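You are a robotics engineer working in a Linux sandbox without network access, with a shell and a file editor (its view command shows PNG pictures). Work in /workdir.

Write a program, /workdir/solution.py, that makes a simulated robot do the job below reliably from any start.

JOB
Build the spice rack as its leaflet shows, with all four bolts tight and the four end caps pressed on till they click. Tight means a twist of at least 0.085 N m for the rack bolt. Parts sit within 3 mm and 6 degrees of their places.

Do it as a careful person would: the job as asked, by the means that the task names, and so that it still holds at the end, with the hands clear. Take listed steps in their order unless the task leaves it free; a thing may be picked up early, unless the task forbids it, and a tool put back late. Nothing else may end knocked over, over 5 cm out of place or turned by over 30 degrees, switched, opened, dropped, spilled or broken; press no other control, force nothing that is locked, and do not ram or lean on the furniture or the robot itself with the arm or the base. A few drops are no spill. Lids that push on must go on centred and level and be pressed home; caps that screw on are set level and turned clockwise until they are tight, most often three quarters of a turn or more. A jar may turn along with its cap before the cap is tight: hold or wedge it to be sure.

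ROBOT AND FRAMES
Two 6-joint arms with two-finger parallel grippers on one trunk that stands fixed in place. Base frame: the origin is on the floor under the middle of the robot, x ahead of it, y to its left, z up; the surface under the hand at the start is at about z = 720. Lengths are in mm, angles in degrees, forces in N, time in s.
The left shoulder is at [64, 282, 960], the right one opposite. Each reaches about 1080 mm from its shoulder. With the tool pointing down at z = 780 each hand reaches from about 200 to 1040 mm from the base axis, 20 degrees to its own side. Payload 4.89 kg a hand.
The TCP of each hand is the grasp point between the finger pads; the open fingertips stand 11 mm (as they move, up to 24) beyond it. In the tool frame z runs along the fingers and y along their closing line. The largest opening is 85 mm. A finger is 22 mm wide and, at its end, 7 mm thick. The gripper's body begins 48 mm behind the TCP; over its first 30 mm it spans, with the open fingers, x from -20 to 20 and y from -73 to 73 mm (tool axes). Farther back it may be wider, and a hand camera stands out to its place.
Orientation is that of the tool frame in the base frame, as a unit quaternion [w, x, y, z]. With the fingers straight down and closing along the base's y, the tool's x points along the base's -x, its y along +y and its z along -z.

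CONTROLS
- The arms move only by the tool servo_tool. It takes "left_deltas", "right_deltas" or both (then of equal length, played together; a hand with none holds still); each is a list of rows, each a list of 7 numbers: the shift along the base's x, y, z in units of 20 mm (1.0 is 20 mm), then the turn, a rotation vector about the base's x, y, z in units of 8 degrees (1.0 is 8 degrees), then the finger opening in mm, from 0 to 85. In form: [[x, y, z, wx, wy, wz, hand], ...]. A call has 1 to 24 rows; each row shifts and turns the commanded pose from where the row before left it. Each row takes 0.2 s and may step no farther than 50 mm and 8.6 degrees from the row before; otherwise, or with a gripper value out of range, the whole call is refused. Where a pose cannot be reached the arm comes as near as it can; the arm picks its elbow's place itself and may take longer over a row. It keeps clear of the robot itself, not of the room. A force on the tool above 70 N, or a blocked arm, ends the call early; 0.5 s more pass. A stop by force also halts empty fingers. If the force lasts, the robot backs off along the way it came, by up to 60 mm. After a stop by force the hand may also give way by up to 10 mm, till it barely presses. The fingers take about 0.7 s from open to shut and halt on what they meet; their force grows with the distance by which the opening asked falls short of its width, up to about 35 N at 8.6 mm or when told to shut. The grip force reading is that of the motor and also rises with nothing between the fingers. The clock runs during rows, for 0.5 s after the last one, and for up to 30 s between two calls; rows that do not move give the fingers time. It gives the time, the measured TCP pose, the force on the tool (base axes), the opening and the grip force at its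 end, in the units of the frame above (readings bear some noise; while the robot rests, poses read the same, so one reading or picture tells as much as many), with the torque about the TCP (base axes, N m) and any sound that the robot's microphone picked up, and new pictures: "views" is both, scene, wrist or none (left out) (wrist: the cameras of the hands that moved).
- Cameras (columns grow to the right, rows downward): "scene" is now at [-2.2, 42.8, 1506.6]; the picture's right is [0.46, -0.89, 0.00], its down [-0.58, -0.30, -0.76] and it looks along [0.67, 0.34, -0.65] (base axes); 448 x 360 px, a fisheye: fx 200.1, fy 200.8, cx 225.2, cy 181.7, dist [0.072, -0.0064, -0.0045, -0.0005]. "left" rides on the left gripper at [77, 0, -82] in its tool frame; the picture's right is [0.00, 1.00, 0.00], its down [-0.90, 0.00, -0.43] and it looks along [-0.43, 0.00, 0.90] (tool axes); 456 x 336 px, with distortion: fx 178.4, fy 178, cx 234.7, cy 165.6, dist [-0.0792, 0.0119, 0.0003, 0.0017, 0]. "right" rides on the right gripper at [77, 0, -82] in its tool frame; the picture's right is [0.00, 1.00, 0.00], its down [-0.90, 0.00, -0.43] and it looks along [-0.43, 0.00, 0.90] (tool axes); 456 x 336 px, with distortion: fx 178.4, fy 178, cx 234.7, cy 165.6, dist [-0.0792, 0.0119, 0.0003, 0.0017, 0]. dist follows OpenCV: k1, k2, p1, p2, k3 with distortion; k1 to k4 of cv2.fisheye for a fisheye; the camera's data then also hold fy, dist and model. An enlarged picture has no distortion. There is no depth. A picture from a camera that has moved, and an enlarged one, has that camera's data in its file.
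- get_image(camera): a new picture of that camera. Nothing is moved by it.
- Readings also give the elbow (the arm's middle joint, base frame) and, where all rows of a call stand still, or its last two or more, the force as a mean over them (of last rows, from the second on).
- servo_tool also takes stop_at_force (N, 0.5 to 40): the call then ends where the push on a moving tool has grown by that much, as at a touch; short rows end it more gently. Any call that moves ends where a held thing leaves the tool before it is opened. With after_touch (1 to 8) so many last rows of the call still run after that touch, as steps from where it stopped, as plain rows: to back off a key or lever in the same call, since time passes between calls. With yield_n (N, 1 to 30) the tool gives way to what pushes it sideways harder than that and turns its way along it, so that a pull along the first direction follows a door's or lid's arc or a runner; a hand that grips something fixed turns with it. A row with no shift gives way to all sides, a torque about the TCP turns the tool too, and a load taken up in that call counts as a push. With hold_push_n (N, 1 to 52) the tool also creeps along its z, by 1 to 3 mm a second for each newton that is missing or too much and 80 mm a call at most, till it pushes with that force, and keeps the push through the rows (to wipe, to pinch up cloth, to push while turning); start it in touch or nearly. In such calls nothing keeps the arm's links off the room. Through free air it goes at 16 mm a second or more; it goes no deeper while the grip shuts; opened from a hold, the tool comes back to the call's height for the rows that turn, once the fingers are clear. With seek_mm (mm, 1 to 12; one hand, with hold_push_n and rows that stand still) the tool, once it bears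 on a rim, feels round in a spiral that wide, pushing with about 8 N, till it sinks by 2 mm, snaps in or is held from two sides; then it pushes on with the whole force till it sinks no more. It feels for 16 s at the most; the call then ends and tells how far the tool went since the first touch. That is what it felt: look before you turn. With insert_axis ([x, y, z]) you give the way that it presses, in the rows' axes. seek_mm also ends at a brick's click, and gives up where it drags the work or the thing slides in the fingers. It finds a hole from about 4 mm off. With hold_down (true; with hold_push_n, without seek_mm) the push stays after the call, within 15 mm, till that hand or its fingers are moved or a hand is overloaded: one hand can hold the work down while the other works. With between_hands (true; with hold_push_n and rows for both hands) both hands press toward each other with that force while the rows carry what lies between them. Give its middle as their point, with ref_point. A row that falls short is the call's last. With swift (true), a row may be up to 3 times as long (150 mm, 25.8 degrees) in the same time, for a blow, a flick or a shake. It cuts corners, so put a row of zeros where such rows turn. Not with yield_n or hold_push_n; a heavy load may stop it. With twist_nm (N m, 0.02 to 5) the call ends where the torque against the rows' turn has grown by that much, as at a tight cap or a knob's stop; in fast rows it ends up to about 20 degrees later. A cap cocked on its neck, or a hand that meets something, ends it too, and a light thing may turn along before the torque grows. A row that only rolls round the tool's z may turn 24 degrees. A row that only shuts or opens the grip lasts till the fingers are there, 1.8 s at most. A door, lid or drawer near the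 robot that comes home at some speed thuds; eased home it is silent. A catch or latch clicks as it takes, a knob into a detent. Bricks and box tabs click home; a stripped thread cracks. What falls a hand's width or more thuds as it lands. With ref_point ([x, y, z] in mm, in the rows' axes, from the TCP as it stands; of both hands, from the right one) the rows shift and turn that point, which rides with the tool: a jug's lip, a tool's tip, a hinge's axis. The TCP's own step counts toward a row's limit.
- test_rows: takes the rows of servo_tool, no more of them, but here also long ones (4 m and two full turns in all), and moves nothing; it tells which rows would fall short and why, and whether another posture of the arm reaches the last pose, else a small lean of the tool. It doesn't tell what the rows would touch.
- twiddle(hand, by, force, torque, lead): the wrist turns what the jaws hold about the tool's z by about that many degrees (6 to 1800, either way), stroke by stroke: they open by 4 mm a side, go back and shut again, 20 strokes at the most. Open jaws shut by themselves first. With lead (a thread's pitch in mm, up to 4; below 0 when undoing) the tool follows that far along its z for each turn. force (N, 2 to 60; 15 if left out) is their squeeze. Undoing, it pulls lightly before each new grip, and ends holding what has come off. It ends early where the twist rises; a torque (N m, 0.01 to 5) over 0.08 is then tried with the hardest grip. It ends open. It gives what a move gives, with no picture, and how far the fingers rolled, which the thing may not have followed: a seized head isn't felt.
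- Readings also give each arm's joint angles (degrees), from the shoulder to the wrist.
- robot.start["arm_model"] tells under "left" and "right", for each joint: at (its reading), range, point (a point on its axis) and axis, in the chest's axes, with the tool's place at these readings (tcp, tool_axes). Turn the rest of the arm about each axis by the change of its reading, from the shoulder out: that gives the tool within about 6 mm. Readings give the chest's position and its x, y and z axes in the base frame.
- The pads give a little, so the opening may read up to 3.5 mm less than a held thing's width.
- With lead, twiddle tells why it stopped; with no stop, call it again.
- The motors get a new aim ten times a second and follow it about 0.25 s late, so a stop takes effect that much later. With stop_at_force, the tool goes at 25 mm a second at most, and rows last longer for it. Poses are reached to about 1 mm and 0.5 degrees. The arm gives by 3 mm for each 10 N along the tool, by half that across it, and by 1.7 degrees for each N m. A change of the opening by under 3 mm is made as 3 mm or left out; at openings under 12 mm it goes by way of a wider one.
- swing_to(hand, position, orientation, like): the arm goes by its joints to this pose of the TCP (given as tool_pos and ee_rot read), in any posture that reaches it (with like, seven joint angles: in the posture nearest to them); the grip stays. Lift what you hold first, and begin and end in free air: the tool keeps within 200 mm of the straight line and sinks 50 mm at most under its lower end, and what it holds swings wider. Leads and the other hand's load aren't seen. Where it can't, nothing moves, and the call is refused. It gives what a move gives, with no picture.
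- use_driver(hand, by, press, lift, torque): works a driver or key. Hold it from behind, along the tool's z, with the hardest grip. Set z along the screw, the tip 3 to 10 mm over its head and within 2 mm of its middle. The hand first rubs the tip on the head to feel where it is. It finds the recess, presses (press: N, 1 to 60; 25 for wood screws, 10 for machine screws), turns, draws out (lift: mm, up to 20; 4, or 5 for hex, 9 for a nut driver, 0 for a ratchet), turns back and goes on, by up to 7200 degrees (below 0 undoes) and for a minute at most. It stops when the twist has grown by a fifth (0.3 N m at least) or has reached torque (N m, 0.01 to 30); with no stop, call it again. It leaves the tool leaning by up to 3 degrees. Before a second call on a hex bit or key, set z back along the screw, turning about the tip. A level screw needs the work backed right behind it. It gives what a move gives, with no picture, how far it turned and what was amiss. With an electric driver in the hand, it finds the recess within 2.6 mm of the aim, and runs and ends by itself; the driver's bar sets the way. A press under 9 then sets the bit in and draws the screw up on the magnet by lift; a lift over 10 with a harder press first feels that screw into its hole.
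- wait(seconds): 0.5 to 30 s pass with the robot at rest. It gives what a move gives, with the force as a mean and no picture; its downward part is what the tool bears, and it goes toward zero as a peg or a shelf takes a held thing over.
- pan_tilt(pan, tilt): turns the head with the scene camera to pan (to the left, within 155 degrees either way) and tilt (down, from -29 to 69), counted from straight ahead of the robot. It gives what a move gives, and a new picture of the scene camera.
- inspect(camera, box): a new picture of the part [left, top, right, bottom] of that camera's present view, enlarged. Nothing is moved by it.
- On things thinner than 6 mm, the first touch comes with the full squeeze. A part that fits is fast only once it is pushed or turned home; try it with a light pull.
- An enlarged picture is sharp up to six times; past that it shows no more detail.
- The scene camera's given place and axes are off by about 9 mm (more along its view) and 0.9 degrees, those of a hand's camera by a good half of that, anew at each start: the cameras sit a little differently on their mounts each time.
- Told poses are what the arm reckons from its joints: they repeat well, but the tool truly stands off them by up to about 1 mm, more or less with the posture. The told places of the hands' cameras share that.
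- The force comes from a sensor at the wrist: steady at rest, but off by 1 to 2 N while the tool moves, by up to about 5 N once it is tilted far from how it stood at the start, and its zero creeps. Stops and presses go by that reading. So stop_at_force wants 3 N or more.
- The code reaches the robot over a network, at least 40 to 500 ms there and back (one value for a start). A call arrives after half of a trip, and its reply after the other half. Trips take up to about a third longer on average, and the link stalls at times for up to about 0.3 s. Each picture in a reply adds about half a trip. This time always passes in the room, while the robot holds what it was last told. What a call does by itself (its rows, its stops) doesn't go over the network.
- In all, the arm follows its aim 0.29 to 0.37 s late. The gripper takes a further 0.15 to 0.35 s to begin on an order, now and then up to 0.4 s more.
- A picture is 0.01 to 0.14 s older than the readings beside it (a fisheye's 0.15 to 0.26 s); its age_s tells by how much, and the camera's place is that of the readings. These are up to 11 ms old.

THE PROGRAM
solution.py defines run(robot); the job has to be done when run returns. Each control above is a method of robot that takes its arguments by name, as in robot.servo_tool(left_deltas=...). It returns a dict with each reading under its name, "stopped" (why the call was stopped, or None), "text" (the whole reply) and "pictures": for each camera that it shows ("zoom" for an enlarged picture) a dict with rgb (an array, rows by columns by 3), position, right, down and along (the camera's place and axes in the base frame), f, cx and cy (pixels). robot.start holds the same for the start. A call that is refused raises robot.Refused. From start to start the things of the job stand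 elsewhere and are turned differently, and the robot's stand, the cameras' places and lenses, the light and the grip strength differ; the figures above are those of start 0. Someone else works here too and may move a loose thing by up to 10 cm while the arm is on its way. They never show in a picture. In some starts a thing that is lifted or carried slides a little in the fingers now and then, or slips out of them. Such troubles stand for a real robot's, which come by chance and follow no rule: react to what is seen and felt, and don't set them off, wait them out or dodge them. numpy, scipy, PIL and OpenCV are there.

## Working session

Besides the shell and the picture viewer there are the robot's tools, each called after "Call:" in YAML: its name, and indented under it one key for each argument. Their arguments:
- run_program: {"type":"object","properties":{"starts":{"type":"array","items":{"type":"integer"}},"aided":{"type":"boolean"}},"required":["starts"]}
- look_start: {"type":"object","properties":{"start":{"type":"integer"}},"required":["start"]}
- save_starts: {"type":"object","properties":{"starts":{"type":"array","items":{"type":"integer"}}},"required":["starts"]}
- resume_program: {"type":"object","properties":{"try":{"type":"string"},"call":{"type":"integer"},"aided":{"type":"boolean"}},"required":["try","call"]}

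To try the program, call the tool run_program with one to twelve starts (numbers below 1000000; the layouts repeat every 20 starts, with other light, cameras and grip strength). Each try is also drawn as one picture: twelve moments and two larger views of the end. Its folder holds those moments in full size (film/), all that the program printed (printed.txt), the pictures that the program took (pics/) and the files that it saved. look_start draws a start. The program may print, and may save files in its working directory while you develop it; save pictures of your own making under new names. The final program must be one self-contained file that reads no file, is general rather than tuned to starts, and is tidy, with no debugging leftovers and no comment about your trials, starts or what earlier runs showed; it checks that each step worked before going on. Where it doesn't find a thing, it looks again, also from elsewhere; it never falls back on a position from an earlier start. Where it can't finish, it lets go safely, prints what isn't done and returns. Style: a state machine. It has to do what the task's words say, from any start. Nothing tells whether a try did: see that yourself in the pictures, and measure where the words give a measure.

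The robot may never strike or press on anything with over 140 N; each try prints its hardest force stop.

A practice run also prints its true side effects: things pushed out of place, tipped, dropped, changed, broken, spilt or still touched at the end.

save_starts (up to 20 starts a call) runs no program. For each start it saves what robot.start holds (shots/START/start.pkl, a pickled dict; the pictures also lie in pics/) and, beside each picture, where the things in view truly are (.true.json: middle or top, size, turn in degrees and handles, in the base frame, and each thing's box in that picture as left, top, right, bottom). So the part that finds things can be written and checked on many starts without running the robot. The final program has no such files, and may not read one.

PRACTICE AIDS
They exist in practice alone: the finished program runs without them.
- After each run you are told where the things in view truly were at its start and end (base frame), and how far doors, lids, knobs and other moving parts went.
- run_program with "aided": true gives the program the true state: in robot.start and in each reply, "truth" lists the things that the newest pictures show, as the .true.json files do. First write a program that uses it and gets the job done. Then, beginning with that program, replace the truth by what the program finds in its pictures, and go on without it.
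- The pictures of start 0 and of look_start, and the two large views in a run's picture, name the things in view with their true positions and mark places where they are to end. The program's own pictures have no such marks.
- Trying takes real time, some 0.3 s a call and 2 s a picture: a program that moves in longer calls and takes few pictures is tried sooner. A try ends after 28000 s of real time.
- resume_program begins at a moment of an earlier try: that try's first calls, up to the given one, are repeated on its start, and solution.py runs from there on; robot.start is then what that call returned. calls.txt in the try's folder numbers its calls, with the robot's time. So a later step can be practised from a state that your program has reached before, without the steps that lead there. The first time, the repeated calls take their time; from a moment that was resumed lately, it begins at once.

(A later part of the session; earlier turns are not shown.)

```bash
cd /workdir && sed -n 300,600p src/6_*.py
```

```text
        if not self.jobs or self.attempts > MOST_ATTEMPTS:
            return self.finish
        for arm in self.arms if self.job.kind is SHELF else self.arms[:1]:
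            if not arm.calibrated:
                self.use(arm)
                return self.calibrate
        if self.job.action == "fit":
            if any(part.seat is self.job.seat for part in self.bench.parts):
                return self.check_seat
            return self.find_missing if self.bench.loose(self.job.kind, "missing") else self.choose_way
        self.use(max(self.arms, key=lambda arm: arm.slack(hand_at(*self.seat.pos))))
        self.arm.grip = self.job.kind.grasps[0].opening
        if not self.survey_rack():
            raise Trouble("the rack is not seen")
        return self.tighten if self.job.action == "tighten" else self.press

    def job_done(self):
        self.jobs.pop(0)
        self.attempts = 0
        return self.next_job

    # ------------------------------------------------------------ states: fitting a part

    def choose_way(self):
        """Parts that have gone astray are used first, since they may be in the way."""
        bench, kind, arms = self.bench, self.job.kind, self.ready_arms()
        astray, stock = bench.loose(kind, "astray"), bench.loose(kind, "stock")
        if not astray and not stock:
            return self.find_lost

        def plans():
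            for part in astray:
                if part.rest.use != "tip" and len(part.failed) < 3 * (part.drags + 1):
                    yield bench.choose_plan({part: part.pose}, self.seat, arms)
                    yield bench.rescue_plan(part, self.seat, arms)
            if stock and not any(bench.in_rack(part) and part.drags < 3 for part in astray):
                yield bench.choose_plan({part: part.pose for part in stock}, self.seat, arms)

        self.plan = next(filter(None, plans()), None)
        if not self.plan:
            return self.drag
        self.use(self.plan.arm)
        self.arm.grip = self.plan.grasp.opening
        if not self.plan.rest and not self.survey_rack() and not astray:
            raise Trouble("the rack is not seen")
        return self.find_part

    def find_part(self):
        part, rest = self.plan.part, self.plan.rest
        if part.state == "stock" or not part.kind.large:
            self.look_again(part)
        if part.state == "missing":
            raise Trouble(f"the {part.kind.name} is not where it was")
        if part.state == "stock":
            part.home = part.pose
        goal = self.plan.goal if rest else self.seat
        self.plan = self.bench.choose_plan({part: part.pose}, goal, [self.arm], rest, rest is part.rest)
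        return self.pick if self.plan else self.next_job

    def pick(self):
        arm, plan, kind = self.arm, self.plan, self.job.kind
        tool = plan.start @ plan.grasp.tool
        arm.grip = plan.grasp.opening
        above = tool.shifted(*APPROACH * way_out(tool))
        arm.travel(above, CLEAR_HEIGHT)
        arm.settle(above, 0.5, kind.lever)
        blocked = arm.feel_down(tool.pos[2], 5, 3, way_out(tool)) and arm.pose.pos[2] > tool.pos[2] + 1.5
        if blocked or not plan.grasp.least < arm.set_grip(0) < plan.grasp.width + 2:
            plan.part.failed.append((tool.pos, plan.grasp))
            plan.part.state, self.trail = "missing", [plan.start.pos]
            raise Trouble(f"the fingers did not get hold of the {kind.name}")
        error = arm.pose.inverse() @ tool
        self.held = nudge(np.r_[error.pos, turn_vector(error.rot)] * (1, 0, 1, 0, 1, 0)) @ plan.grasp.tool.inverse()
        arm.move(arm.aim.shifted(z=25), step=8)
        return self.carry

    def carry(self):
        arm, plan, kind = self.arm, self.plan, self.job.kind
        tool = plan.goal @ self.held.inverse()
        hang = max(hand.pos[2] - (hand @ self.held)(kind.points)[:, 2].min() for hand in (arm.aim, tool))
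        arm.travel(tool.shifted(z=kind.entry + 25), CLEAR_HEIGHT + max(0.0, hang - tip_reach(0)))
        return self.insert

    def check_hold(self):
        """Measure how the part sits along the fingers. A short one that seems far off has slid down in them."""
        kind, tool = self.job.kind, self.arm.pose
        guess, short = tool @ self.held, not kind.long
        views = [self.arm.look(guess(kind.shown), 14)]
        fit = fit_outline(views, kind.in_hand, guess, (5, 0, 0, 0, 0, 0))
        far = apart(fit.pose.pos, guess.pos) > (1.5 if short else 2)
        if short and far:
            fit = fit_outline(views, kind.in_hand, guess, (0, 0, 6, 0, 0, 0))
        if fit.share > 0.4 and (short or far or kind is ROD):
            self.held = tool.inverse() @ fit.pose

    def insert(self):
        """Lower the part by feel; where it stands on something, lift it and try a little aside."""
        arm, plan, kind = self.arm, self.plan, self.job.kind
        for number, (along, across, twist) in enumerate(TRIES):
            if twist and kind.lever < 30:
                continue
            if arm.read("opening") < plan.grasp.least:
                raise Slipped("the fingers are empty")
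            if not plan.rest and not (number and kind.long):
                self.check_hold()
            offset = Pose((1.1 * along, 1.1 * across, 0), yaw=math.degrees(twist / max(kind.lever, 1)))
            tool = plan.goal @ offset @ self.held.inverse()
            above = tool.shifted(z=kind.entry + (10 if number else 5))
            arm.move(above)
            arm.settle(above, 0.35, kind.lever)
            arm.feel_down(tool.pos[2] - 10, 6)
            self.gap = arm.pose.pos[2] - tool.pos[2]
            if self.gap < (max(kind.leeway, 3) if plan.rest else kind.leeway):
                return self.release
            arm.move(above.shifted(z=10), step=10)
        raise Trouble(f"the {kind.name} does not go into its place")

    def release(self):
        plan, part = self.plan, self.plan.part
        part.pose, part.rest = plan.goal, plan.rest or part.kind.rests[0]
        if not plan.rest:
            part.seat, part.state = self.job.seat, "stock"
        elif apart(plan.goal.pos, part.home.pos) < 3 and not plan.rest.roll:
            part.pose, part.state = part.home, "stock"
        else:
            part.state, self.trail = "missing", [plan.goal.pos]
        self.held = None
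        self.arm.set_grip(min(85.0, plan.grasp.width + 5))
        self.arm.move(self.arm.aim.shifted(z=25), step=10)
        return self.next_job if plan.rest else self.check_seat

    def check_seat(self):
        """See that the part lies in its seat; if it was let go above it, feel that it has sunk in."""
        kind, seat = self.job.kind, self.seat
        part = next(part for part in self.bench.parts if part.seat is self.job.seat)
        fits = (self.measure(kind, kind.on_rack, seat, 5, heading) for heading in (0, 50))
        fit = next((fit for fit in fits if fit.share > 0.5 and apart(fit.pose.pos, seat.pos) < 3), None)
        if not fit:
            part.seat, part.state, self.trail = None, "missing", [seat.pos]
            raise Trouble(f"the {kind.name} is not seen in its seat")
        if not -2 < self.gap < 1.5:
            gap = self.gauge(Pose(fit.pose((0, 0, kind.boxes[0][-1, 2])), yaw=wrap(seat.yaw, 180)))
            if gap > 2:
                part.seat, part.state, self.trail = None, "missing", [seat.pos]
                raise Trouble(f"the {kind.name} stands {gap:.0f} mm over its seat")
        return self.job_done

    # ------------------------------------------------------------ states: making fast

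    def tighten(self):
        """Turn the bolt down with the fingers till the wrist feels the torque, and feel that its head is down."""
        arm, seat = self.arm, self.seat
        fit = self.measure(BOLT, BOLT.on_rack, seat, 3)
        head = Pose(fit.pose.pos if fit.share > 0.5 else seat.pos)
        lowest = head.pos[2] - BOLT_TRAVEL - 4.8
        if self.attempts > 1:
            head = head.shifted(z=self.gauge(head))
        tool = head @ tips_at(0, 0, -5.2)
        arm.grip = BOLT.grasps[0].opening
        arm.travel(tool.shifted(z=12), CLEAR_HEIGHT)
        arm.settle(tool.shifted(z=12))
        if arm.feel_down(tool.pos[2], 4, 2) and arm.pose.pos[2] > tool.pos[2] + 1.5:
            raise Trouble("the fingers do not get down round the bolt")
        rolled, tight = 0.0, False
        while not tight and rolled < 3600:
            reply = arm.twiddle(by=1800, lead=1.0, torque=TORQUES[min(self.attempts // 2, len(TORQUES) - 1)])
            rolled += max(reply["fingers rolled"], 200)
            tight = "rose to the torque" in (reply["stopped"] or "")
            height = max(lowest + tip_reach(0), tool.pos[2] - rolled / 360)
            if not tight and arm.pose.pos[2] > height + 1:
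                arm.feel_down(height)
        arm.move(arm.aim.shifted(z=55), step=15)
        gap = self.gauge(head.at_height(seat.pos[2])) + BOLT_TRAVEL
        if not tight or gap > 1.5:
            raise Trouble("the bolt is not tight")
        return self.job_done

    def press(self):
        """Push on the cap with the shut fingertips till it clicks, unless it is felt to be home already."""
        arm, clicks = self.arm, self.arm.clicks
        gap = self.touch(self.seat)
        if abs(gap) > 3:
            raise Trouble("the cap is not felt in its post")
        zero = arm.read("ft_force")[2]
        while arm.clicks == clicks and arm.read("ft_force")[2] - zero < 48 and arm.aim.pos[2] > arm.pose.pos[2] - 50:
            if arm.play([arm.aim.shifted(z=-2), arm.aim.shifted(z=-4), arm.aim.shifted(z=-4)]):
                break
        arm.move(arm.pose.shifted(z=25), step=10)
        if arm.clicks == clicks and gap > -0.4 * CAP_TRAVEL:
            raise Trouble("the cap did not click")
        return self.job_done

    # ------------------------------------------------------------ states: when something went wrong

    def after_trouble(self, trouble):
        print(f"trouble: {trouble}")
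        self.attempts += 1 if self.arm else 10
        if self.attempts > MOST_ATTEMPTS + 4:
            return self.finish
        if not self.arm:
            return self.find_kit
        self.arm.aim = self.arm.pose
        if self.held and isinstance(trouble, Slipped):
            self.lose_hold()
        if not self.held:
            return self.back_off
        if self.plan.goal is self.plan.start:
            return self.set_down
        self.plan = replace(self.plan, goal=self.plan.start, rest=self.plan.part.rest)
        return self.carry

    def lose_hold(self):
        part, place = self.plan.part, self.arm.pose @ self.held
        self.trail = [self.plan.start.pos, place.pos * (1, 1, 0)]
        if apart(place.pos, self.plan.goal.pos) < 20:
            part.pose, part.rest = self.plan.goal, self.plan.rest or part.kind.rests[0]
            self.trail = [part.pose.pos]
        part.state, self.held = "missing", None

    def set_down(self):
        """Lower the part onto whatever is under it and let go."""
        try:
            self.arm.feel_down(self.arm.aim.pos[2] - (self.arm.aim @ self.held)(self.job.kind.points)[:, 2].min() - 15, 5, 4)
        finally:
            self.lose_hold()
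        return self.back_off

    def back_off(self):
        arm = self.arm
        arm.set_grip(min(85.0, max(arm.read("opening") + 5, 12)))
        if arm.aim.pos[2] < CLEAR_HEIGHT:
            arm.move(arm.drawn_in(arm.aim.shifted(z=40)), step=10)
        return self.next_job

    def find_missing(self):
        """Measure the neighbours that a falling part may have shoved, then search for the part itself."""
        bench, kind, trail = self.bench, self.job.kind, self.trail
        part = bench.loose(kind, "missing")[0]
        for other in bench.loose(kind, "stock"):
            if apart(other.pose.pos, part.pose.pos) < 100:
                self.use_arm_for(other.pose.pos)
                self.look_again(other)
        self.trail = trail
        if not self.search(part, 8):
            part.state = "lost"
            raise Trouble(f"the {kind.name} is not found")
        middle = middle_of(kind.on_rack)
        if not part.rest.roll and np.linalg.norm(part.pose(middle) - self.seat(middle)) < 2:
            part.seat, self.gap = self.job.seat, kind.leeway
        return self.next_job

    def find_lost(self):
        """Search the whole board for a part that was not found near its place."""
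        part = self.bench.loose(self.job.kind, "lost")[0]
        self.trail = [part.pose.pos]
        return self.next_job if self.search(part, 30) else self.finish

    def drag(self):
        """Draw a part that the fingers cannot get round into the open, or tip it over."""
        for part in self.bench.loose(self.job.kind, "astray") or self.bench.loose(self.job.kind, "stock"):
            self.use_arm_for(part.pose.pos)
            arm, path = self.arm, self.bench.drag_path(part, self.arm)
            part.drags += 1
            if not path:
                continue
            part.state, self.trail = "missing", [part.pose.pos]
            arm.grip = 0.0
            arm.travel(path[0].shifted(z=14), CLEAR_HEIGHT)
            arm.settle(path[0].shifted(z=14))
            if not arm.feel_down(path[0].pos[2] - 8):
                raise Trouble(f"the {part.kind.name} is not felt")
            path = [tool.shifted(z=arm.aim.pos[2] - path[0].pos[2]) for tool in path[1:]]
            arm.play(path, hold_push_n=6)
            arm.aim = arm.pose
            arm.move(arm.aim.shifted(z=40), step=10)
            part.pose = part.pose.shifted(*(path[-1].pos - path[0].pos)[:2])
            return self.next_job
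        raise Trouble(f"no {self.job.kind.name} can be taken")

    def finish(self):
        try:
            if self.arm:
                self.park(self.arm)
        except (Trouble, self.robot.Refused) as trouble:
            print(f"trouble: {trouble}")
        for job in self.jobs:
            print(f"not done: {job.action} the {job.kind.name} at {job.seat.pos[:2].round()} of the rack")
        if not self.jobs:
            print("the spice rack is built")


def run(robot):
    Builder(robot).run()
```

```bash
cd /workdir && cat src/dev.py src/drops2.py /tmp/sc.py; cat tools/base.py tools/show.py tools/raw.py; ls tools runs; nproc
```

```text
# ================================================================ development wrapper (never in the final file)
import pickle, time as _time, os, traceback
np.set_printoptions(precision=2, suppress=True, linewidth=200)
_LOG = open('log.txt', 'w')
_S = {'time': 0, 'truth': [], 'n': 0, 'b': None, 'state': '', 'pic': 0, 'marks': ''}
_NAMES = {'slat': 'bamboo slat', 'side frame': 'side frame', 'upper shelf': 'upper shelf', 'bolt': 'rack bolt', 'guard rod': 'guard rod', 'end cap': 'end cap'}
_MID = {'slat': -7, 'side frame': -42, 'upper shelf': 3.3, 'bolt': -8.5, 'guard rod': 0, 'end cap': -9.3}
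def log(*a): print('%4.0f #%d' % (_S['time'], _S['n']), *a, file=_LOG, flush=True)
def fmt(p): return '%s h%.2f' % (p.pos, p.heading) if p is not None else 'None'
def tru(kind, pose):
    c = pose((0, 0, _MID[kind.name])) + (0, 0, 735)
    ts = [t for t in _S['truth'] if t['name'] == _NAMES[kind.name]]
    if not ts: return ''
    t = min(ts, key=lambda t: np.linalg.norm(np.array(t['centre']) - c))
    return 'T-d %s yaw %s tilt %s' % (np.round(np.array(t['centre']) - c, 1), t['yaw'], t['tilt'])
class _Robot:
    def __init__(s, r): s.r = r; s.start = r.start; s.Refused = r.Refused
    def __getattr__(s, name):
        f = getattr(s.r, name)
        def call(**k):
            _S['cpu'] = _time.process_time()
            rep = f(**k); _S['n'] += 1
            _S['time'] = rep.get('time', _S['time'])
            if rep.get('truth') and name == 'inspect': _S['truth'] = rep['truth']
            if 'heard' in rep.get('text', ''): log('   ', [l for l in rep['text'].split('\n') if 'heard' in l])
            if name == 'twiddle': log('    twiddle', rep['fingers rolled'], rep['strokes'], rep['stopped'], rep[k['hand'] + '_tool_pos'], rep[k['hand'] + '_ft_force'])
            elif rep.get('stopped') and 'as much as was asked' not in rep['stopped']: log('    STOP', rep['stopped'][:150])
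            if name == 'inspect':
                _S['pic'] += 1; rep['pictures']['zoom']['n'] = _S['pic']
            return rep
        return call
def _wrap(cls, name, after):
    f = getattr(cls, name)
    def g(self, *a, **k):
        before = self.held if cls is Builder else None
        r = f(self, *a, **k); after(self, r, a, before); return r
    g.__name__ = name
    setattr(cls, name, g)
_fo = fit_outline
_REC = []
def _pr(p): return (p.pos, p.rot)
def fit_outline(views, solids, guess, reach):
    r = _fo(views, solids, guess, reach); _S['fit'] = r
    b = _S['b']; kind = b.job.kind
    rest = next((k for k, x in enumerate(kind.rests) if x.outline is solids), None)
    _REC.append(dict(pics=[v.picture['n'] for v in views], state=_S['state'], kind=kind.name, rest=rest, cams=[_pr(v.camera) for v in views], guess=_pr(guess), reach=reach, fit=_pr(r.pose), share=r.share, score=r.score, truth=tru(kind, r.pose)))
    if len(views) > 1: _S.setdefault('fits', []).append((r.score, r.share, rest))
    return r
_fm = fit_marks
def fit_marks(pairs, pose):
    r = _fm(pairs, pose); _S['marks'] = 'n%d miss %.2f' % (len(pairs), r[1]); return r
_fb = find_board
def find_board(view):
    r = _fb(view); log('board', fmt(r[0]), '%.2f' % r[1]); return r
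_sp = search_pattern
def search_pattern(view, solids, guess, reach, turns):
    r = _sp(view, solids, guess, reach, turns)
    if _S['state'] != 'calibrate': log('      pattern p%d r%d' % (view.picture['n'], reach), *('%.2f%s' % (s, p.pos[:2].round()) for p, s in r[:3 if reach > 30 else 1]))
    return r
_wrap(Builder, 'survey_rack', lambda s, r, a, b: log('  rack', r, fmt(s.bench.rack), _S['marks'], 'tilt %.0f' % s.arm.pose.tilt))
_wrap(Builder, 'measure', lambda s, r, a, b: log('  measure', a[0].name, 'p%d' % _S['pic'], fmt(a[2].inverse() @ r.pose), 'share %.2f' % r.share, tru(a[0], r.pose)))
_wrap(Builder, 'check_hold', lambda s, r, a, b: log('  hold', 'p%d' % _S['pic'], (b.inverse() @ s.held).pos, 'share %.2f' % _S['fit'].share, 'raw', (b.inverse() @ s.arm.pose.inverse() @ _S['fit'].pose).pos, tru(s.job.kind, s.arm.pose @ s.held)))
def _examined(s, r, a, b):
    best = {}
    for sc, sh, rest in sorted(_S.pop('fits', [])): best[rest] = '%.2f/%.2f' % (sc, sh)
    p = a[0]
    log('  examine p%d' % _S['pic'], r, best, *((fmt(p.pose), 'rest', p.kind.rests.index(p.rest), 'tilt %.1f' % (180 - p.pose.tilt), tru(p.kind, p.pose)) if r else (a[2].pos,)), 'cpu %.0f' % _time.process_time())
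_wrap(Builder, 'examine', _examined)
def _large(s, r, a, b):
    fit, rest = r; _S.pop('fits', None)
    log('    large p%d' % _S['pic'], len(a[1]), 'views at', a[2].round(), '->', fit.pose.pos.round(1), fit.pose.angles.round(), 'rest', a[0].kind.rests.index(rest), '%.2f/%.2f' % (fit.score, fit.share), tru(a[0].kind, fit.pose), 'cpu %.0f' % _time.process_time())
_wrap(Bench, 'identify_large', _large)
_wrap(Builder, 'trace', lambda s, r, a, b: log('  trace', r))
_wrap(Builder, 'touch', lambda s, r, a, b: log('  touch %.2f' % r))
_wrap(Builder, 'calibrate', lambda s, r, a, b: log('  mount', s.arm.side, s.arm.mount, 'level %.2f' % s.arm.level, fmt(s.bench.board)))
def _planned(s, r, a, b):
    p = s.plan
    if not p: return log('  no plan')
    log('  plan', p.arm.side, 'o%d c%d' % (p.grasp.opening, p.grasp.cost), *('y%.0f t%.0f s%.0f' % (t.yaw, t.tilt, p.arm.slack(t)) for t in (p.start @ p.grasp.tool, p.goal @ p.grasp.tool)), *(('rest', p.part.kind.rests.index(p.rest), fmt(p.goal)) if p.rest else ()), 'cpu %.0f' % _time.process_time())
_wrap(Builder, 'find_part', _planned)
def _feel(s, r, a, b):
    if _S['state'] in ('insert', 'set_down', 'drag'):
        log('    feel', r, 'gap %.1f' % (s.pose.pos[2] - a[0] - 10), 'o', s.read('opening'), 'F', s.read('ft_force'), 'T', s.read('torque'))
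_wrap(Arm, 'feel_down', _feel)
def _settled(s, r, a, b):
    if _S['state'] == 'insert': log('    settled', (s.pose.pos - a[0].pos)[:2], '%.2f' % wrap(s.pose.yaw - a[0].yaw))
_wrap(Arm, 'settle', _settled)
import threading, sys
def _watch(main):
    t0 = _time.time()
    while True:
        _time.sleep(5)
        if _time.process_time() - _S.get('cpu', 0) > 240 or _time.time() - t0 > globals().get('REAL_LIMIT', 6000):
            log('WATCHDOG', ''.join(traceback.format_stack(sys._current_frames()[main])[-6:]))
            pickle.dump(_REC, open('rec.pkl', 'wb')); os._exit(3)
def run(robot):
    threading.Thread(target=_watch, args=(threading.get_ident(),), daemon=True).start()
    r = _Robot(robot)
    b = _S['b'] = Builder(r)
    state = b.find_kit
    try:
        if 'SETUP' in globals(): state = SETUP(b) or state
        while state:
            _S['state'] = state.__name__
            if state.__name__ == 'next_job' and b.jobs:
                log('JOB', b.job.action, b.job.kind.name, b.job.seat.pos, 'attempt', b.attempts + 1)
                if 'STOP_AT' in globals() and STOP_AT(b): break
            if state.__name__ in ('drag', 'find_missing', 'find_lost', 'set_down', 'finish'): log(' ', state.__name__)
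            try:
                state = (HOOK(b, state) if 'HOOK' in globals() else None) or state
                _S['state'] = state.__name__
                state = state()
            except (Trouble, robot.Refused) as trouble:
                log('TROUBLE in', _S['state'], trouble)
                if isinstance(trouble, Slipped): log('    at', fmt(b.arm.pose), 'from', b.plan.start.pos, 'to', b.plan.goal.pos)
                state = b.after_trouble(trouble)
    except Exception:
        log(traceback.format_exc()); raise
    finally:
        pickle.dump(_REC, open('rec.pkl', 'wb'))
        log('END jobs left', len(b.jobs), 'cpu %.0f' % _time.process_time())

# random drops within the real job; tightening is skipped
_RNG = {}
def SETUP(b):
    b.jobs = [j for j in b.jobs if j.action == 'fit']
    for j in b.jobs:
        if j.spot is HEAD: j.spot, j.marks = PIN, [(x, s * 90, 148.3) for x in (17, -17) for s in (-1, 1)]
        j.drops = DROPS.get(j.kind.name, 0)
    if 'SKIP' in globals(): b.jobs = [j for k, j in enumerate(b.jobs) if not SKIP(k, j)]
def HOOK(b, state):
    if state.__name__ == 'finish' and len(b.jobs) > 1:
        log('GAVE UP', b.job.kind.name)
        if b.job.kind.large: return None
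        for p in b.bench.loose(b.job.kind, 'astray', 'missing', 'lost'): p.state = 'gone'
        return b.job_done
    if state.__name__ == 'carry' and b.job.drops and not b.plan.rest and b.plan.part.state == 'stock':
        rng = _RNG.setdefault('r', np.random.default_rng(int(b.bench.board.pos[0] * 100) + SEED))
        b.job.drops -= 1; a = b.arm; kind = b.job.kind
        tool = b.plan.goal @ b.held.inverse()
        hang = max(hand.pos[2] - (hand @ b.held)(kind.points)[:, 2].min() for hand in (a.aim, tool))
        target, height = tool.shifted(z=kind.entry + 25), CLEAR_HEIGHT + max(0.0, hang - tip_reach(0))
        poses = a.line([a.drawn_in(p.at_height(height)) for p in (a.aim, target) if p.pos[2] < height - 1] + [target], 40)[:24]
        k = int(rng.uniform(*SPAN) * (len(poses) - 1)); rows = []
        for n, pose in enumerate(poses[:k + 4]):
            rows.append([*(pose.pos - a.aim.pos) / 20, *turn_vector(pose.rot @ a.aim.rot.T) / 8, 0. if n < k else min(85., b.plan.grasp.width + 8)])
            a.aim = pose
        a.grip = rows[-1][-1]
        a.reply = b.robot.servo_tool(**{a.side + '_deltas': np.array(rows).tolist()})
        log('DROP', kind.name, 'row %d of %d' % (k, len(poses)), poses[min(k + 1, len(poses) - 1)].pos)
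        b.robot.wait(seconds=1.5)
        raise Slipped('dropped on purpose')
DROPS = {'bolt': 1, 'end cap': 1, 'guard rod': 1}
SPAN = (0.0, 0.8)
SEED = 2
def SKIP(k, j): return k in (10, 11)
exec(open('/workdir/tools/off.py').read())
import time
st=pickle.load(open('/workdir/shots/4/start.pkl','rb'))
class R: start=st
arms=[Arm(R,'right'),Arm(R,'left')]
def bench_at(c,upto):
    b=Bench(Pose((*c,0))); jobs=[j for j in leaflet() if j.action=='fit']
    for j in jobs[:upto]: b.loose(j.kind,'stock')[0].seat=j.seat
    return b,jobs[upto]
def case(c,upto,pos,h,ri):
    b,j=bench_at(c,upto); p=b.loose(j.kind,'stock')[0]; rest=j.kind.rests[ri]
    p.pose=Pose(pos,turn([0,0,h])@rest.pose.rot); p.rest=rest; p.state='astray'
    return b,j,p
def vw(run,ps,level,mount):
    z=zooms('/workdir/runs/'+run); return [View(load(z[p-1]),level,np.array(mount)) for p in ps]
def ev(v):
    e=v.channels['new']; im=v.picture['rgb'].copy()//2
    im[...,0]+=np.uint8(127*np.clip(e,0,1)); im[...,2]+=np.uint8(100*(e==0)); return im
#!/usr/bin/env python3
"""show.py run cols scale pics...  (with the fitted outline where there is one)"""
exec(open('/workdir/tools/off.py').read())
run=glob.glob('/workdir/runs/'+sys.argv[1]+'*')[0]; z=zooms(run); R=recs(run); ims=[]
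for p in map(int,sys.argv[4:]):
    rs=[r for r in R if p in r['pics']]
    if rs:
        r=max(rs,key=lambda r:r['score'])
        ims.append(overlay(views_of(r)[r['pics'].index(p)],solids_of(r),Pose(*r['fit']),'p%d %s r%s %.2f'%(p,r['state'],r['rest'],r['share']),float(sys.argv[3])))
    else: ims.append(overlay(View(load(z[p-1]),735.),[],None,'p%d'%p,float(sys.argv[3])))
sheet(ims,int(sys.argv[2]))
#!/usr/bin/env python3
"""raw.py cols scale run:pic,pic ..."""
exec(open('/workdir/tools/off.py').read())
ims=[]
for a in sys.argv[3:]:
    r,ps=a.split(':'); z=zooms(glob.glob('/workdir/runs/'+r+'*')[0])
    for p in map(int,ps.split(',')): ims.append(overlay(View(load(z[p-1]),735.),[],None,'%s p%d'%(r[-2:],p),float(sys.argv[2])))
sheet(ims,int(sys.argv[1]))
runs:
003_start0
004_start0
005_start0
006_start0
007_start0
007_start7
008_start0
009_start0
010_start0
011_start0
012_start0
013_start0
014_start0
015_start0
016_start0
017_start0
018_start0
019_start0
020_start0
021_start0
021_start9
022_start1
022_start2
022_start3
022_start9
023_start9
024_start10
024_start11
024_start12
024_start13
024_start4
024_start5
024_start6
024_start7
024_start8
024_start9
025_start1
026_start13
026_start9
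027_start17
027_start7
028_start24
028_start32
029_start21
029_start35
030_start40
030_start42
030_start43
030_start46
030_start49
030_start58
031_start22
031_start25
031_start28
031_start39

tools:
ba0.py
base.py
ed.py
grid.py
lib0.py
mock.py
mont.py
off.py
raw.py
show.py
vis0.py
2
```

```bash
cd /workdir && cat /tmp/ev.py; echo ------; cat /tmp/bf2.py; echo -----; cat tools/off.py; echo ----; cat tools/mock.py; echo; cat /tmp/mc.py; grep -h mount runs/031*/log.txt runs/028*/log.txt runs/030*/log.txt
```

```text
exec(open('/workdir/tools/off.py').read())
def steel(v):
    light,wood,teal=(v.channel(n) for n in ('light','wood','teal'))
    sc=v.f/abs(v.camera.pos[2]-10)   # px per mm
    grey=np.percentile(wood[(light>0.55)&(teal<0.3)] if (light>0.55).any() else wood,10)
    ok=(cv2.GaussianBlur(wood,(0,0),1)<grey+0.19)&(teal<-grey+0.22)
    dark=cv2.morphologyEx(np.uint8(light<0.52),cv2.MORPH_OPEN,np.ones((int(1.5*sc)|1,)*2))>0
    k=int(1.2*sc)|1
    m=cv2.erode(np.float32(ok&~dark),np.ones((k,k)))
    s=1.2*sc
    B=lambda x:cv2.GaussianBlur(x,(0,0),s)
    mean=B(light*m)/(B(m)+1e-3)
    e=np.sqrt(np.maximum(B(m*(light-mean)**2),0))
    return e*m
ims=[]
for a in sys.argv[1:]:
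    r,ps=a.split(':'); z=zooms(glob.glob('/workdir/runs/'+r+'*')[0])
    for p in map(int,ps.split(',')):
        v=View(load(z[p-1]),735.); e=steel(v); im=v.picture['rgb']//2; im[...,0]+=np.uint8(127*np.clip(e/0.04,0,1)); 
        im=cv2.resize(im,None,fx=.6,fy=.6); cv2.putText(im,'%s p%d'%(r[-2:],p),(2,12),0,.42,(255,255,0)); ims.append(im)
sheet(ims,4)
------
exec(open('/workdir/tools/base.py').read())
D=[]
for run in sorted(glob.glob('/workdir/runs/02[4-9]_*')+glob.glob('/workdir/runs/030_*')):
    if not os.path.exists(run+'/rec.pkl'): continue
    R=recs(run); groups={}
    for r in R:
        if r.get('kind')=='bolt' and len(r['pics'])>1: groups.setdefault(tuple(r['pics']),[]).append(r)
    for ps,g in groups.items():
        r=max(g,key=lambda r:r['score'])
        if r['rest'] is not None: D.append((r,views_of(r)))
TRUE={9,12,13,20,21,22,23,24,28,29,*range(52,59),*range(63,70)}; SKIP={14,15,16,25,2,4,10,11,47,48,51}
def st(v,n,p,nr,offs,w): return sum(np.sign(o)*v.at(n,p+o*w*nr) for o in offs)/(len(offs)/2)
def mk(var):
    def contrast(self,view,pixels,normals,width):
        s=lambda n,offs=(-1,-.4,.4,1):st(view,n,pixels,normals,offs,width)
        base=np.hypot(s('light'),s('wood'))
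        if var==0: return base
        if var==1: return 1.6*base
        if var==2: return np.maximum(base,np.hypot(s('light',(-1,2.5)),s('wood',(-1,2.5)))*.7)
        if var==3: return base+0.5*np.maximum(s('glint',(-3,2)),0)
        if var==4: return base+0.5*s('glint',(-3,2))
        if var==5: return base+s('glint',(-3,3))
        if var==6: return np.hypot(base,0.5*view.at('glint',pixels+2*width*normals))
    return contrast
for var in range(7):
    Solid.contrast=mk(var); T=[];F=[];TS=[];FS=[];dd=[]
    for k,(r,V) in enumerate(D):
        if k in SKIP: continue
        f=fit_outline(V,solids_of(r),Pose(*r['fit']),(1.5,1.5,1.5,0,0,8))
        (T if k in TRUE else F).append((round(f.share+0.07*(len(V)-4),2),k)); (TS if k in TRUE else FS).append((round(f.score,2),k))
        if k in TRUE: dd.append(np.linalg.norm(f.pose.pos-r['fit'][0]))
    print(var,'share T',sorted(T)[:4],'F',sorted(F)[-4:],'| score T',sorted(TS)[:2],'F',sorted(FS)[-2:],'moved %.2f'%np.mean(dd))
-----
"""offline helpers"""
import json,glob,pickle,sys,os
for f in ('1_geometry','2_pictures','3_arms','4_kit','5_bench','6_job'): exec(open('/workdir/src/%s.py'%f).read())
np.set_printoptions(precision=2,suppress=True,linewidth=200)
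KINDS={k.name:k for k in (SLAT,FRAME,SHELF,BOLT,ROD,CAP)}
def load(f):
    p=json.load(open(f+'.json')); p={k:(np.array(v) if isinstance(v,list) else v) for k,v in p.items()}
    p['rgb']=cv2.imread(f+'.png')[...,::-1].copy(); return p
def zooms(run): return sorted((f[:-4] for f in glob.glob(run+'/pics/*_zoom.png')),key=lambda f:int(os.path.basename(f).split('_')[0]))
def recs(run):
    z=zooms(run); out=pickle.load(open(run+'/rec.pkl','rb'))
    for r in out:
        if 'pic' in r: r['pics']=[r['pic']]; r['cams']=[r['cam']]
        r['files']=[z[p-1] for p in r['pics']]; r['run']=run
    return out
def views_of(r):
    out=[]
    for f,c in zip(r['files'],r['cams']):
        v=View(load(f),735.); v.camera=Pose(*c); out.append(v)
    return out
def solids_of(r):
    k=KINDS[r['kind']]; return k.on_rack if r.get('rest') is None else k.rests[r['rest']].outline
def overlay(view,solids,pose,text='',s=1.0,gamma=.7):
    im=(255*(view.picture['rgb']/255.)**gamma).astype(np.uint8); im=cv2.resize(im,None,fx=s,fy=s)
    for _,_,px,_ in edges_of(view,solids,pose):
        for u in (px+.5)*s-.5: cv2.circle(im,(int(u[0]*16),int(u[1]*16)),14,(255,0,0),-1,cv2.LINE_AA,4)
    cv2.putText(im,text,(2,12),0,.42,(255,255,0)); return im
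def sheet(ims,cols,out='/tmp/m.png'):
    w=max(i.shape[1] for i in ims); rows=[]
    for k in range(0,len(ims),cols):
        h=max(i.shape[0] for i in ims[k:k+cols]); R=np.zeros((h+2,(w+2)*cols,3),np.uint8)
        for j,i in enumerate(ims[k:k+cols]): R[:i.shape[0],j*(w+2):j*(w+2)+i.shape[1]]=i
        rows.append(R)
    cv2.imwrite(out,np.vstack(rows)[...,::-1])
----
exec(open('/workdir/tools/base.py').read())
COL={'dark':(60,60,62),'wood':(200,160,105),'teal':(70,150,160),'glint':(205,205,200)}
class Mock:
    class Refused(Exception): pass
    def __init__(s):
        s.start=st; s.r=dict(st); s.r['stopped']=None; s.r['text']=''; s.scene=[]; s.pics=[]
        s.cam={a.side:a.camera for a in arms}
    def pose(s,side):
        w,x,y,z=s.r[side+'_ee_rot']; return Pose(s.r[side+'_tool_pos'],Rotation.from_quat([x,y,z,w]).as_matrix())
    def servo_tool(s,**k):
        s.r=dict(s.r)
        for side in ('left','right'):
            for row in k.get(side+'_deltas',[]):
                p=s.pose(side); x,y,z,w=Rotation.from_matrix(turn(8*np.array(row[3:6]))@p.rot).as_quat()
                s.r[side+'_tool_pos']=p.pos+20*np.array(row[:3]); s.r[side+'_ee_rot']=[w,x,y,z]; s.r[side+'_opening']=row[6]
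        return s.r
    def inspect(s,camera,box):
        L=st['pictures'][camera]; c=s.pose(camera)@s.cam[camera]; k=456/(box[2]-box[0])
        pic=dict(position=c.pos,right=c.rot[:,0],down=c.rot[:,1],along=c.rot[:,2],f=L['f']*k*.93,cx=(L['cx']-box[0])*k,cy=(L['cy']-box[1])*k,rgb=np.zeros((336,456,3),np.uint8))
        v=View(pic,735.); im=np.full((336,456,3),(95,135,110),np.uint8)
        hand=hand_points(85); T=s.pose(camera).shifted(z=-735)
        F=[(T(hand[(sd*hand[:,1]>5)&(hand[:,2]>-40)]*(.9,.97,1)),COL['dark']) for sd in (-1,1)]
        for pts,col in s.scene[:1]+sorted(s.scene[1:],key=lambda q:q[0][:,2].max()+12*(len(q[0])==28))+F:
            cv2.fillConvexPoly(im,cv2.convexHull(np.int32(np.clip(v.project(pts),-2e4,2e4)*16)),col,cv2.LINE_AA,4)
        pic['rgb']=np.clip(cv2.GaussianBlur(im,(0,0),.8)+np.random.normal(0,2,im.shape),0,255).astype(np.uint8); s.pics.append(pic['rgb'])
        return {'pictures':{'zoom':pic}}
def cut(box,n=4):
    k=np.ptp(box,axis=0).argmax(); lo,hi=box[0],box[-1]; e=np.linspace(lo[k],hi[k],n+1)
    return [block(*[(e[i],e[i+1]) if a==k else (lo[a],hi[a]) for a in range(3)]) for i in range(n)]
def scene_of(b,part,pose):
    S=[(b.board(BOARD),(160,170,175))]+[(P(q),COL[l]) for P,B,l in b.things(part) if l!='plain' for box in B for q in ([box] if np.ptp(box[:,2])<50 else cut(box))]
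    k=part.kind; boxes=FRAME_BARS+FRAME_POSTS+FRAME_PRONGS if k is FRAME else k.boxes
    S+=[(pose(q),COL[k.look]) for box in boxes for q in cut(box)]
    if pose.rot[2,2]>.6:
        if k is SLAT: S+=[(pose(d.corners)+(0,0,.01),(50,40,30)) for d in SLAT_HOLES]
        if k is SHELF: S+=[(pose(d.corners),(205,205,200)) for d in SHELF_TOPS]
    return S
C=[(710,80),(660,-20),(760,130),(760,30),(610,130),(610,-20),(810,-70),(810,80),(710,30)]
if __name__=='__main__':
  rng=np.random.default_rng(int(os.environ.get('S',0)))
  for name in sys.argv[1].split(','):
    for n in range(int(os.environ.get('N',10))):
        upto={'slat':rng.choice([0,1,2,10,11]),'frame':rng.choice([3,4]),'shelf':5}[name]
        c=C[rng.integers(len(C))]; b,j=bench_at(c,upto); k=j.kind; p=b.loose(k,'stock')[0]; seat=b.rack@j.seat
        u=rng.uniform(); at=(p.home.pos*u+seat.pos*(1-u))*(1,1,0); xy=at[:2]+rng.normal(0,35,2)
        ang={'slat':(rng.choice([0,90,rng.uniform(0,90)]),rng.normal(0,6),90+rng.normal(0,15)),'frame':(rng.choice([0,90,90,rng.uniform(20,90)])+rng.normal(0,4),rng.normal(0,7),rng.uniform(0,360)),'shelf':(rng.normal(0,10),rng.normal(0,8),90+rng.normal(0,10))}[name]
        pose=Pose((*xy,330),angles_turn(ang))@Pose(-k.centre); p.state='missing'
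        while b.distance(pose(k.points),p)>0.5: pose=pose.shifted(z=-max(.5,b.distance(pose(k.points),p)))
        m=Mock(); m.scene=scene_of(b,p,pose); B=Builder(m); B.bench=b; B.jobs=[j]
        for a in B.arms: a.calibrated=True
        B.arm=B.arms[0]; t=time.time()
        try: ok=B.trace(p,at)
        except Trouble as e: ok=str(e)
        err=min(np.abs((p.pose@a)(k.points[[0,-1]])-pose(k.points[[0,-1]])).max() for a in k.alike) if k is not SLAT else min(np.abs((p.pose@a)([(-108,0,-7),(108,0,-7)])-pose([(-108,0,-7),(108,0,-7)])).max() for a in k.alike)
        print(name,upto,c,(pose(k.centre)-(*c,0)).round(),np.round(ang),ok,'err %.1f %s'%(err,(pose.inverse()(p.pose(k.centre))-k.centre).round(1)) if ok is True else '','rest',p.rest.roll,len(m.pics),'%.0fs'%(time.time()-t),flush=True)
        if ok is not True or err>5: sheet([cv2.resize(i,None,fx=.6,fy=.6) for i in m.pics],4,'/tmp/f_%s%d.png'%(name,n))

exec(open('/tmp/pl.py').read().split("if __name__")[0])
import collections
rng=np.random.default_rng(int(sys.argv[2]) if len(sys.argv)>2 else 0)
CASES={'bolt':(7,1,60),'boltup':(7,2,60),'cap1':(15,1,60),'cap2':(15,2,60),'cap3':(15,3,60),'boltshelf':(8,1,0),'cap2shelf':(15,2,0),'slat':(1,0,35),'rod':(12,1,35),'frame':(3,1,70),'frame2':(4,1,70),'shelf':(5,1,25)}
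C=[(710,80),(660,-20),(760,130),(760,30),(610,130),(610,-20),(810,-70),(810,80),(710,30)]
for name in sys.argv[1].split(','):
    upto,ri,sig=CASES[name]; res=collections.Counter(); t=time.time(); bad=[]
    while sum(res.values())<int(os.environ.get('N',24)):
        c=C[rng.integers(len(C))]; b,j=bench_at(c,upto); k=j.kind; ps=b.loose(k,'stock'); p=ps[rng.integers(len(ps))]; rest=k.rests[ri]
        xy=p.home.pos[:2]+rng.normal(0,sig,2) if sig else np.array(c)+rng.uniform((-35,-145),(35,145))
        h=rng.uniform(0,360) if k.lever<60 else p.home.heading+rng.normal(0,10)
        ok=False
        for z in ((-15,0,6,8,10.4,16,22) if sig else (133,152)):
            pose=Pose((*xy,z),yaw=h)@rest.pose; P=pose(k.points); P[:,2]=np.maximum(P[:,2],z+.5)
            if b.distance(P,p)>0: ok=b.distance(P-(0,0,1.5),p)<0 and (k.lever>30 or b.distance([(*xy,z-1)],p)<0); break
        if not ok: continue
        p.pose,p.rest,p.state=pose,rest,'astray'; seat=b.rack@j.seat
        A=arms if upto>4 else arms[1:]
        plan=b.choose_plan({p:pose},seat,A); r='direct'
        if not plan and rest.use!='tip':
            plan=b.rescue_plan(p,seat,A); r='rest%d%s'%(k.rests.index(plan.rest),'r' if plan.grasp.rough else '') if plan else ''
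        if not plan:
            r='drag' if b.drag_path(p,max(A,key=lambda a:min(a.slack(hand_at(*pose.pos)),120))) else 'NONE'; bad.append((r,c,(xy-c).round().tolist(),z,round(h)))
        res[r]+=1
    print(name,dict(res),'%.0fs'%(time.time()-t),*bad[:8],sep='\n    ' if bad else ' ')
  42 #23   mount left [ -1.4    6.69 -11.8   -0.57   0.38  -0.02] level 735.00 [769.39 127.94   0.  ] h2.00
 300 #155   mount right [ -1.13  -1.45 -11.08  -0.09   0.06  -0.11] level 735.00 [760.08 130.36   0.  ] h0.00
  44 #23   mount left [-0.48 -2.65 -2.26  0.24  0.82  0.35] level 735.40 [760.37  29.43   0.  ] h0.00
 311 #155   mount right [ 0.16 -0.31 -2.73  0.76 -0.49  0.21] level 734.90 [759.89  29.37   0.  ] h-0.01
  45 #23   mount left [ 5.23  3.93  0.68  0.06 -0.04 -0.17] level 735.60 [646.9   82.43   0.  ] h-2.00
 314 #155   mount right [-1.56 -1.11  0.37 -0.4   0.06 -0.1 ] level 735.10 [658.98  79.8    0.  ] h-0.03
  44 #23   mount left [-1.24 -0.59 11.5  -0.35  0.34  0.1 ] level 735.00 [771.49 -22.12   0.  ] h2.00
 307 #158   mount right [ 6.18  6.26 -7.14  0.12  0.    0.17] level 735.40 [759.22 -19.68   0.  ] h0.07
  42 #23   mount left [-1.19 -3.52  5.78  0.13  0.69 -0.27] level 735.50 [710.21 -20.49   0.  ] h0.00
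 282 #156   mount right [-3.43  4.48 -6.73 -0.    0.12 -0.15] level 735.10 [709.68 -20.62   0.  ] h-0.05
  42 #23   mount left [ 0.33  3.55 -2.89  0.1   0.1  -0.34] level 735.50 [710.18  29.45   0.  ] h0.00
 344 #170   mount right [-5.25  1.41 -5.06  0.14 -0.1   0.24] level 735.30 [709.96  29.14   0.  ] h-0.04
  51 #23   mount left [-1.26  6.2  -1.93  0.21  0.36  0.21] level 734.20 [710.39  79.47   0.  ] h0.00
 366 #160   mount right [ 0.49 -3.21  1.49 -0.31  0.04  0.19] level 735.80 [709.71  79.29   0.  ] h-0.04
  43 #23   mount left [-6.02  3.83  0.47  0.38  0.24  0.37] level 735.10 [751.1  132.48   0.  ] h-2.00
 304 #159   mount right [-3.06 -1.49 -5.36 -0.5  -0.12  0.14] level 735.30 [760.   129.63  -0.  ] h0.02
  46 #23   mount left [-1.6  -1.7   1.75  0.07 -0.07  0.07] level 735.20 [759.8   30.57   0.  ] h0.00
 328 #156   mount right [ 1.85 -0.16  1.82  0.32 -0.1  -0.45] level 735.40 [759.95  30.47   0.  ] h0.07
  43 #23   mount left [ 0.7   0.73  1.98  0.19  0.44 -0.17] level 736.00 [601.31 132.65   0.  ] h-2.00
 315 #160   mount right [ 0.94 -2.61  6.41  0.04 -0.1   0.94] level 735.30 [610.43 129.96  -0.  ] h-0.09
  46 #23   mount left [ 1.63  1.21  3.03 -0.   -0.01  0.12] level 735.60 [822.22 -72.21   0.  ] h2.00
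 336 #158   mount right [ 4.77  2.12  0.34 -0.06  0.02 -0.08] level 735.00 [809.49 -69.71   0.  ] h-0.16
  41 #23   mount left [-2.8  -3.32 -0.42 -0.35  0.91  0.07] level 735.30 [821.93 -21.98   0.  ] h2.00
 305 #162   mount right [ 2.1  -1.3  -6.25 -0.22 -0.1  -0.33] level 735.30 [809.36 -19.77   0.  ] h-0.04
```

```bash
cd /workdir && python3 tools/raw.py 4 0.9 031_start25:91,92,93,94,78,79,80,81 028_start24:164,165,166,167,129,130,131,132
```

```text
(no output)
```

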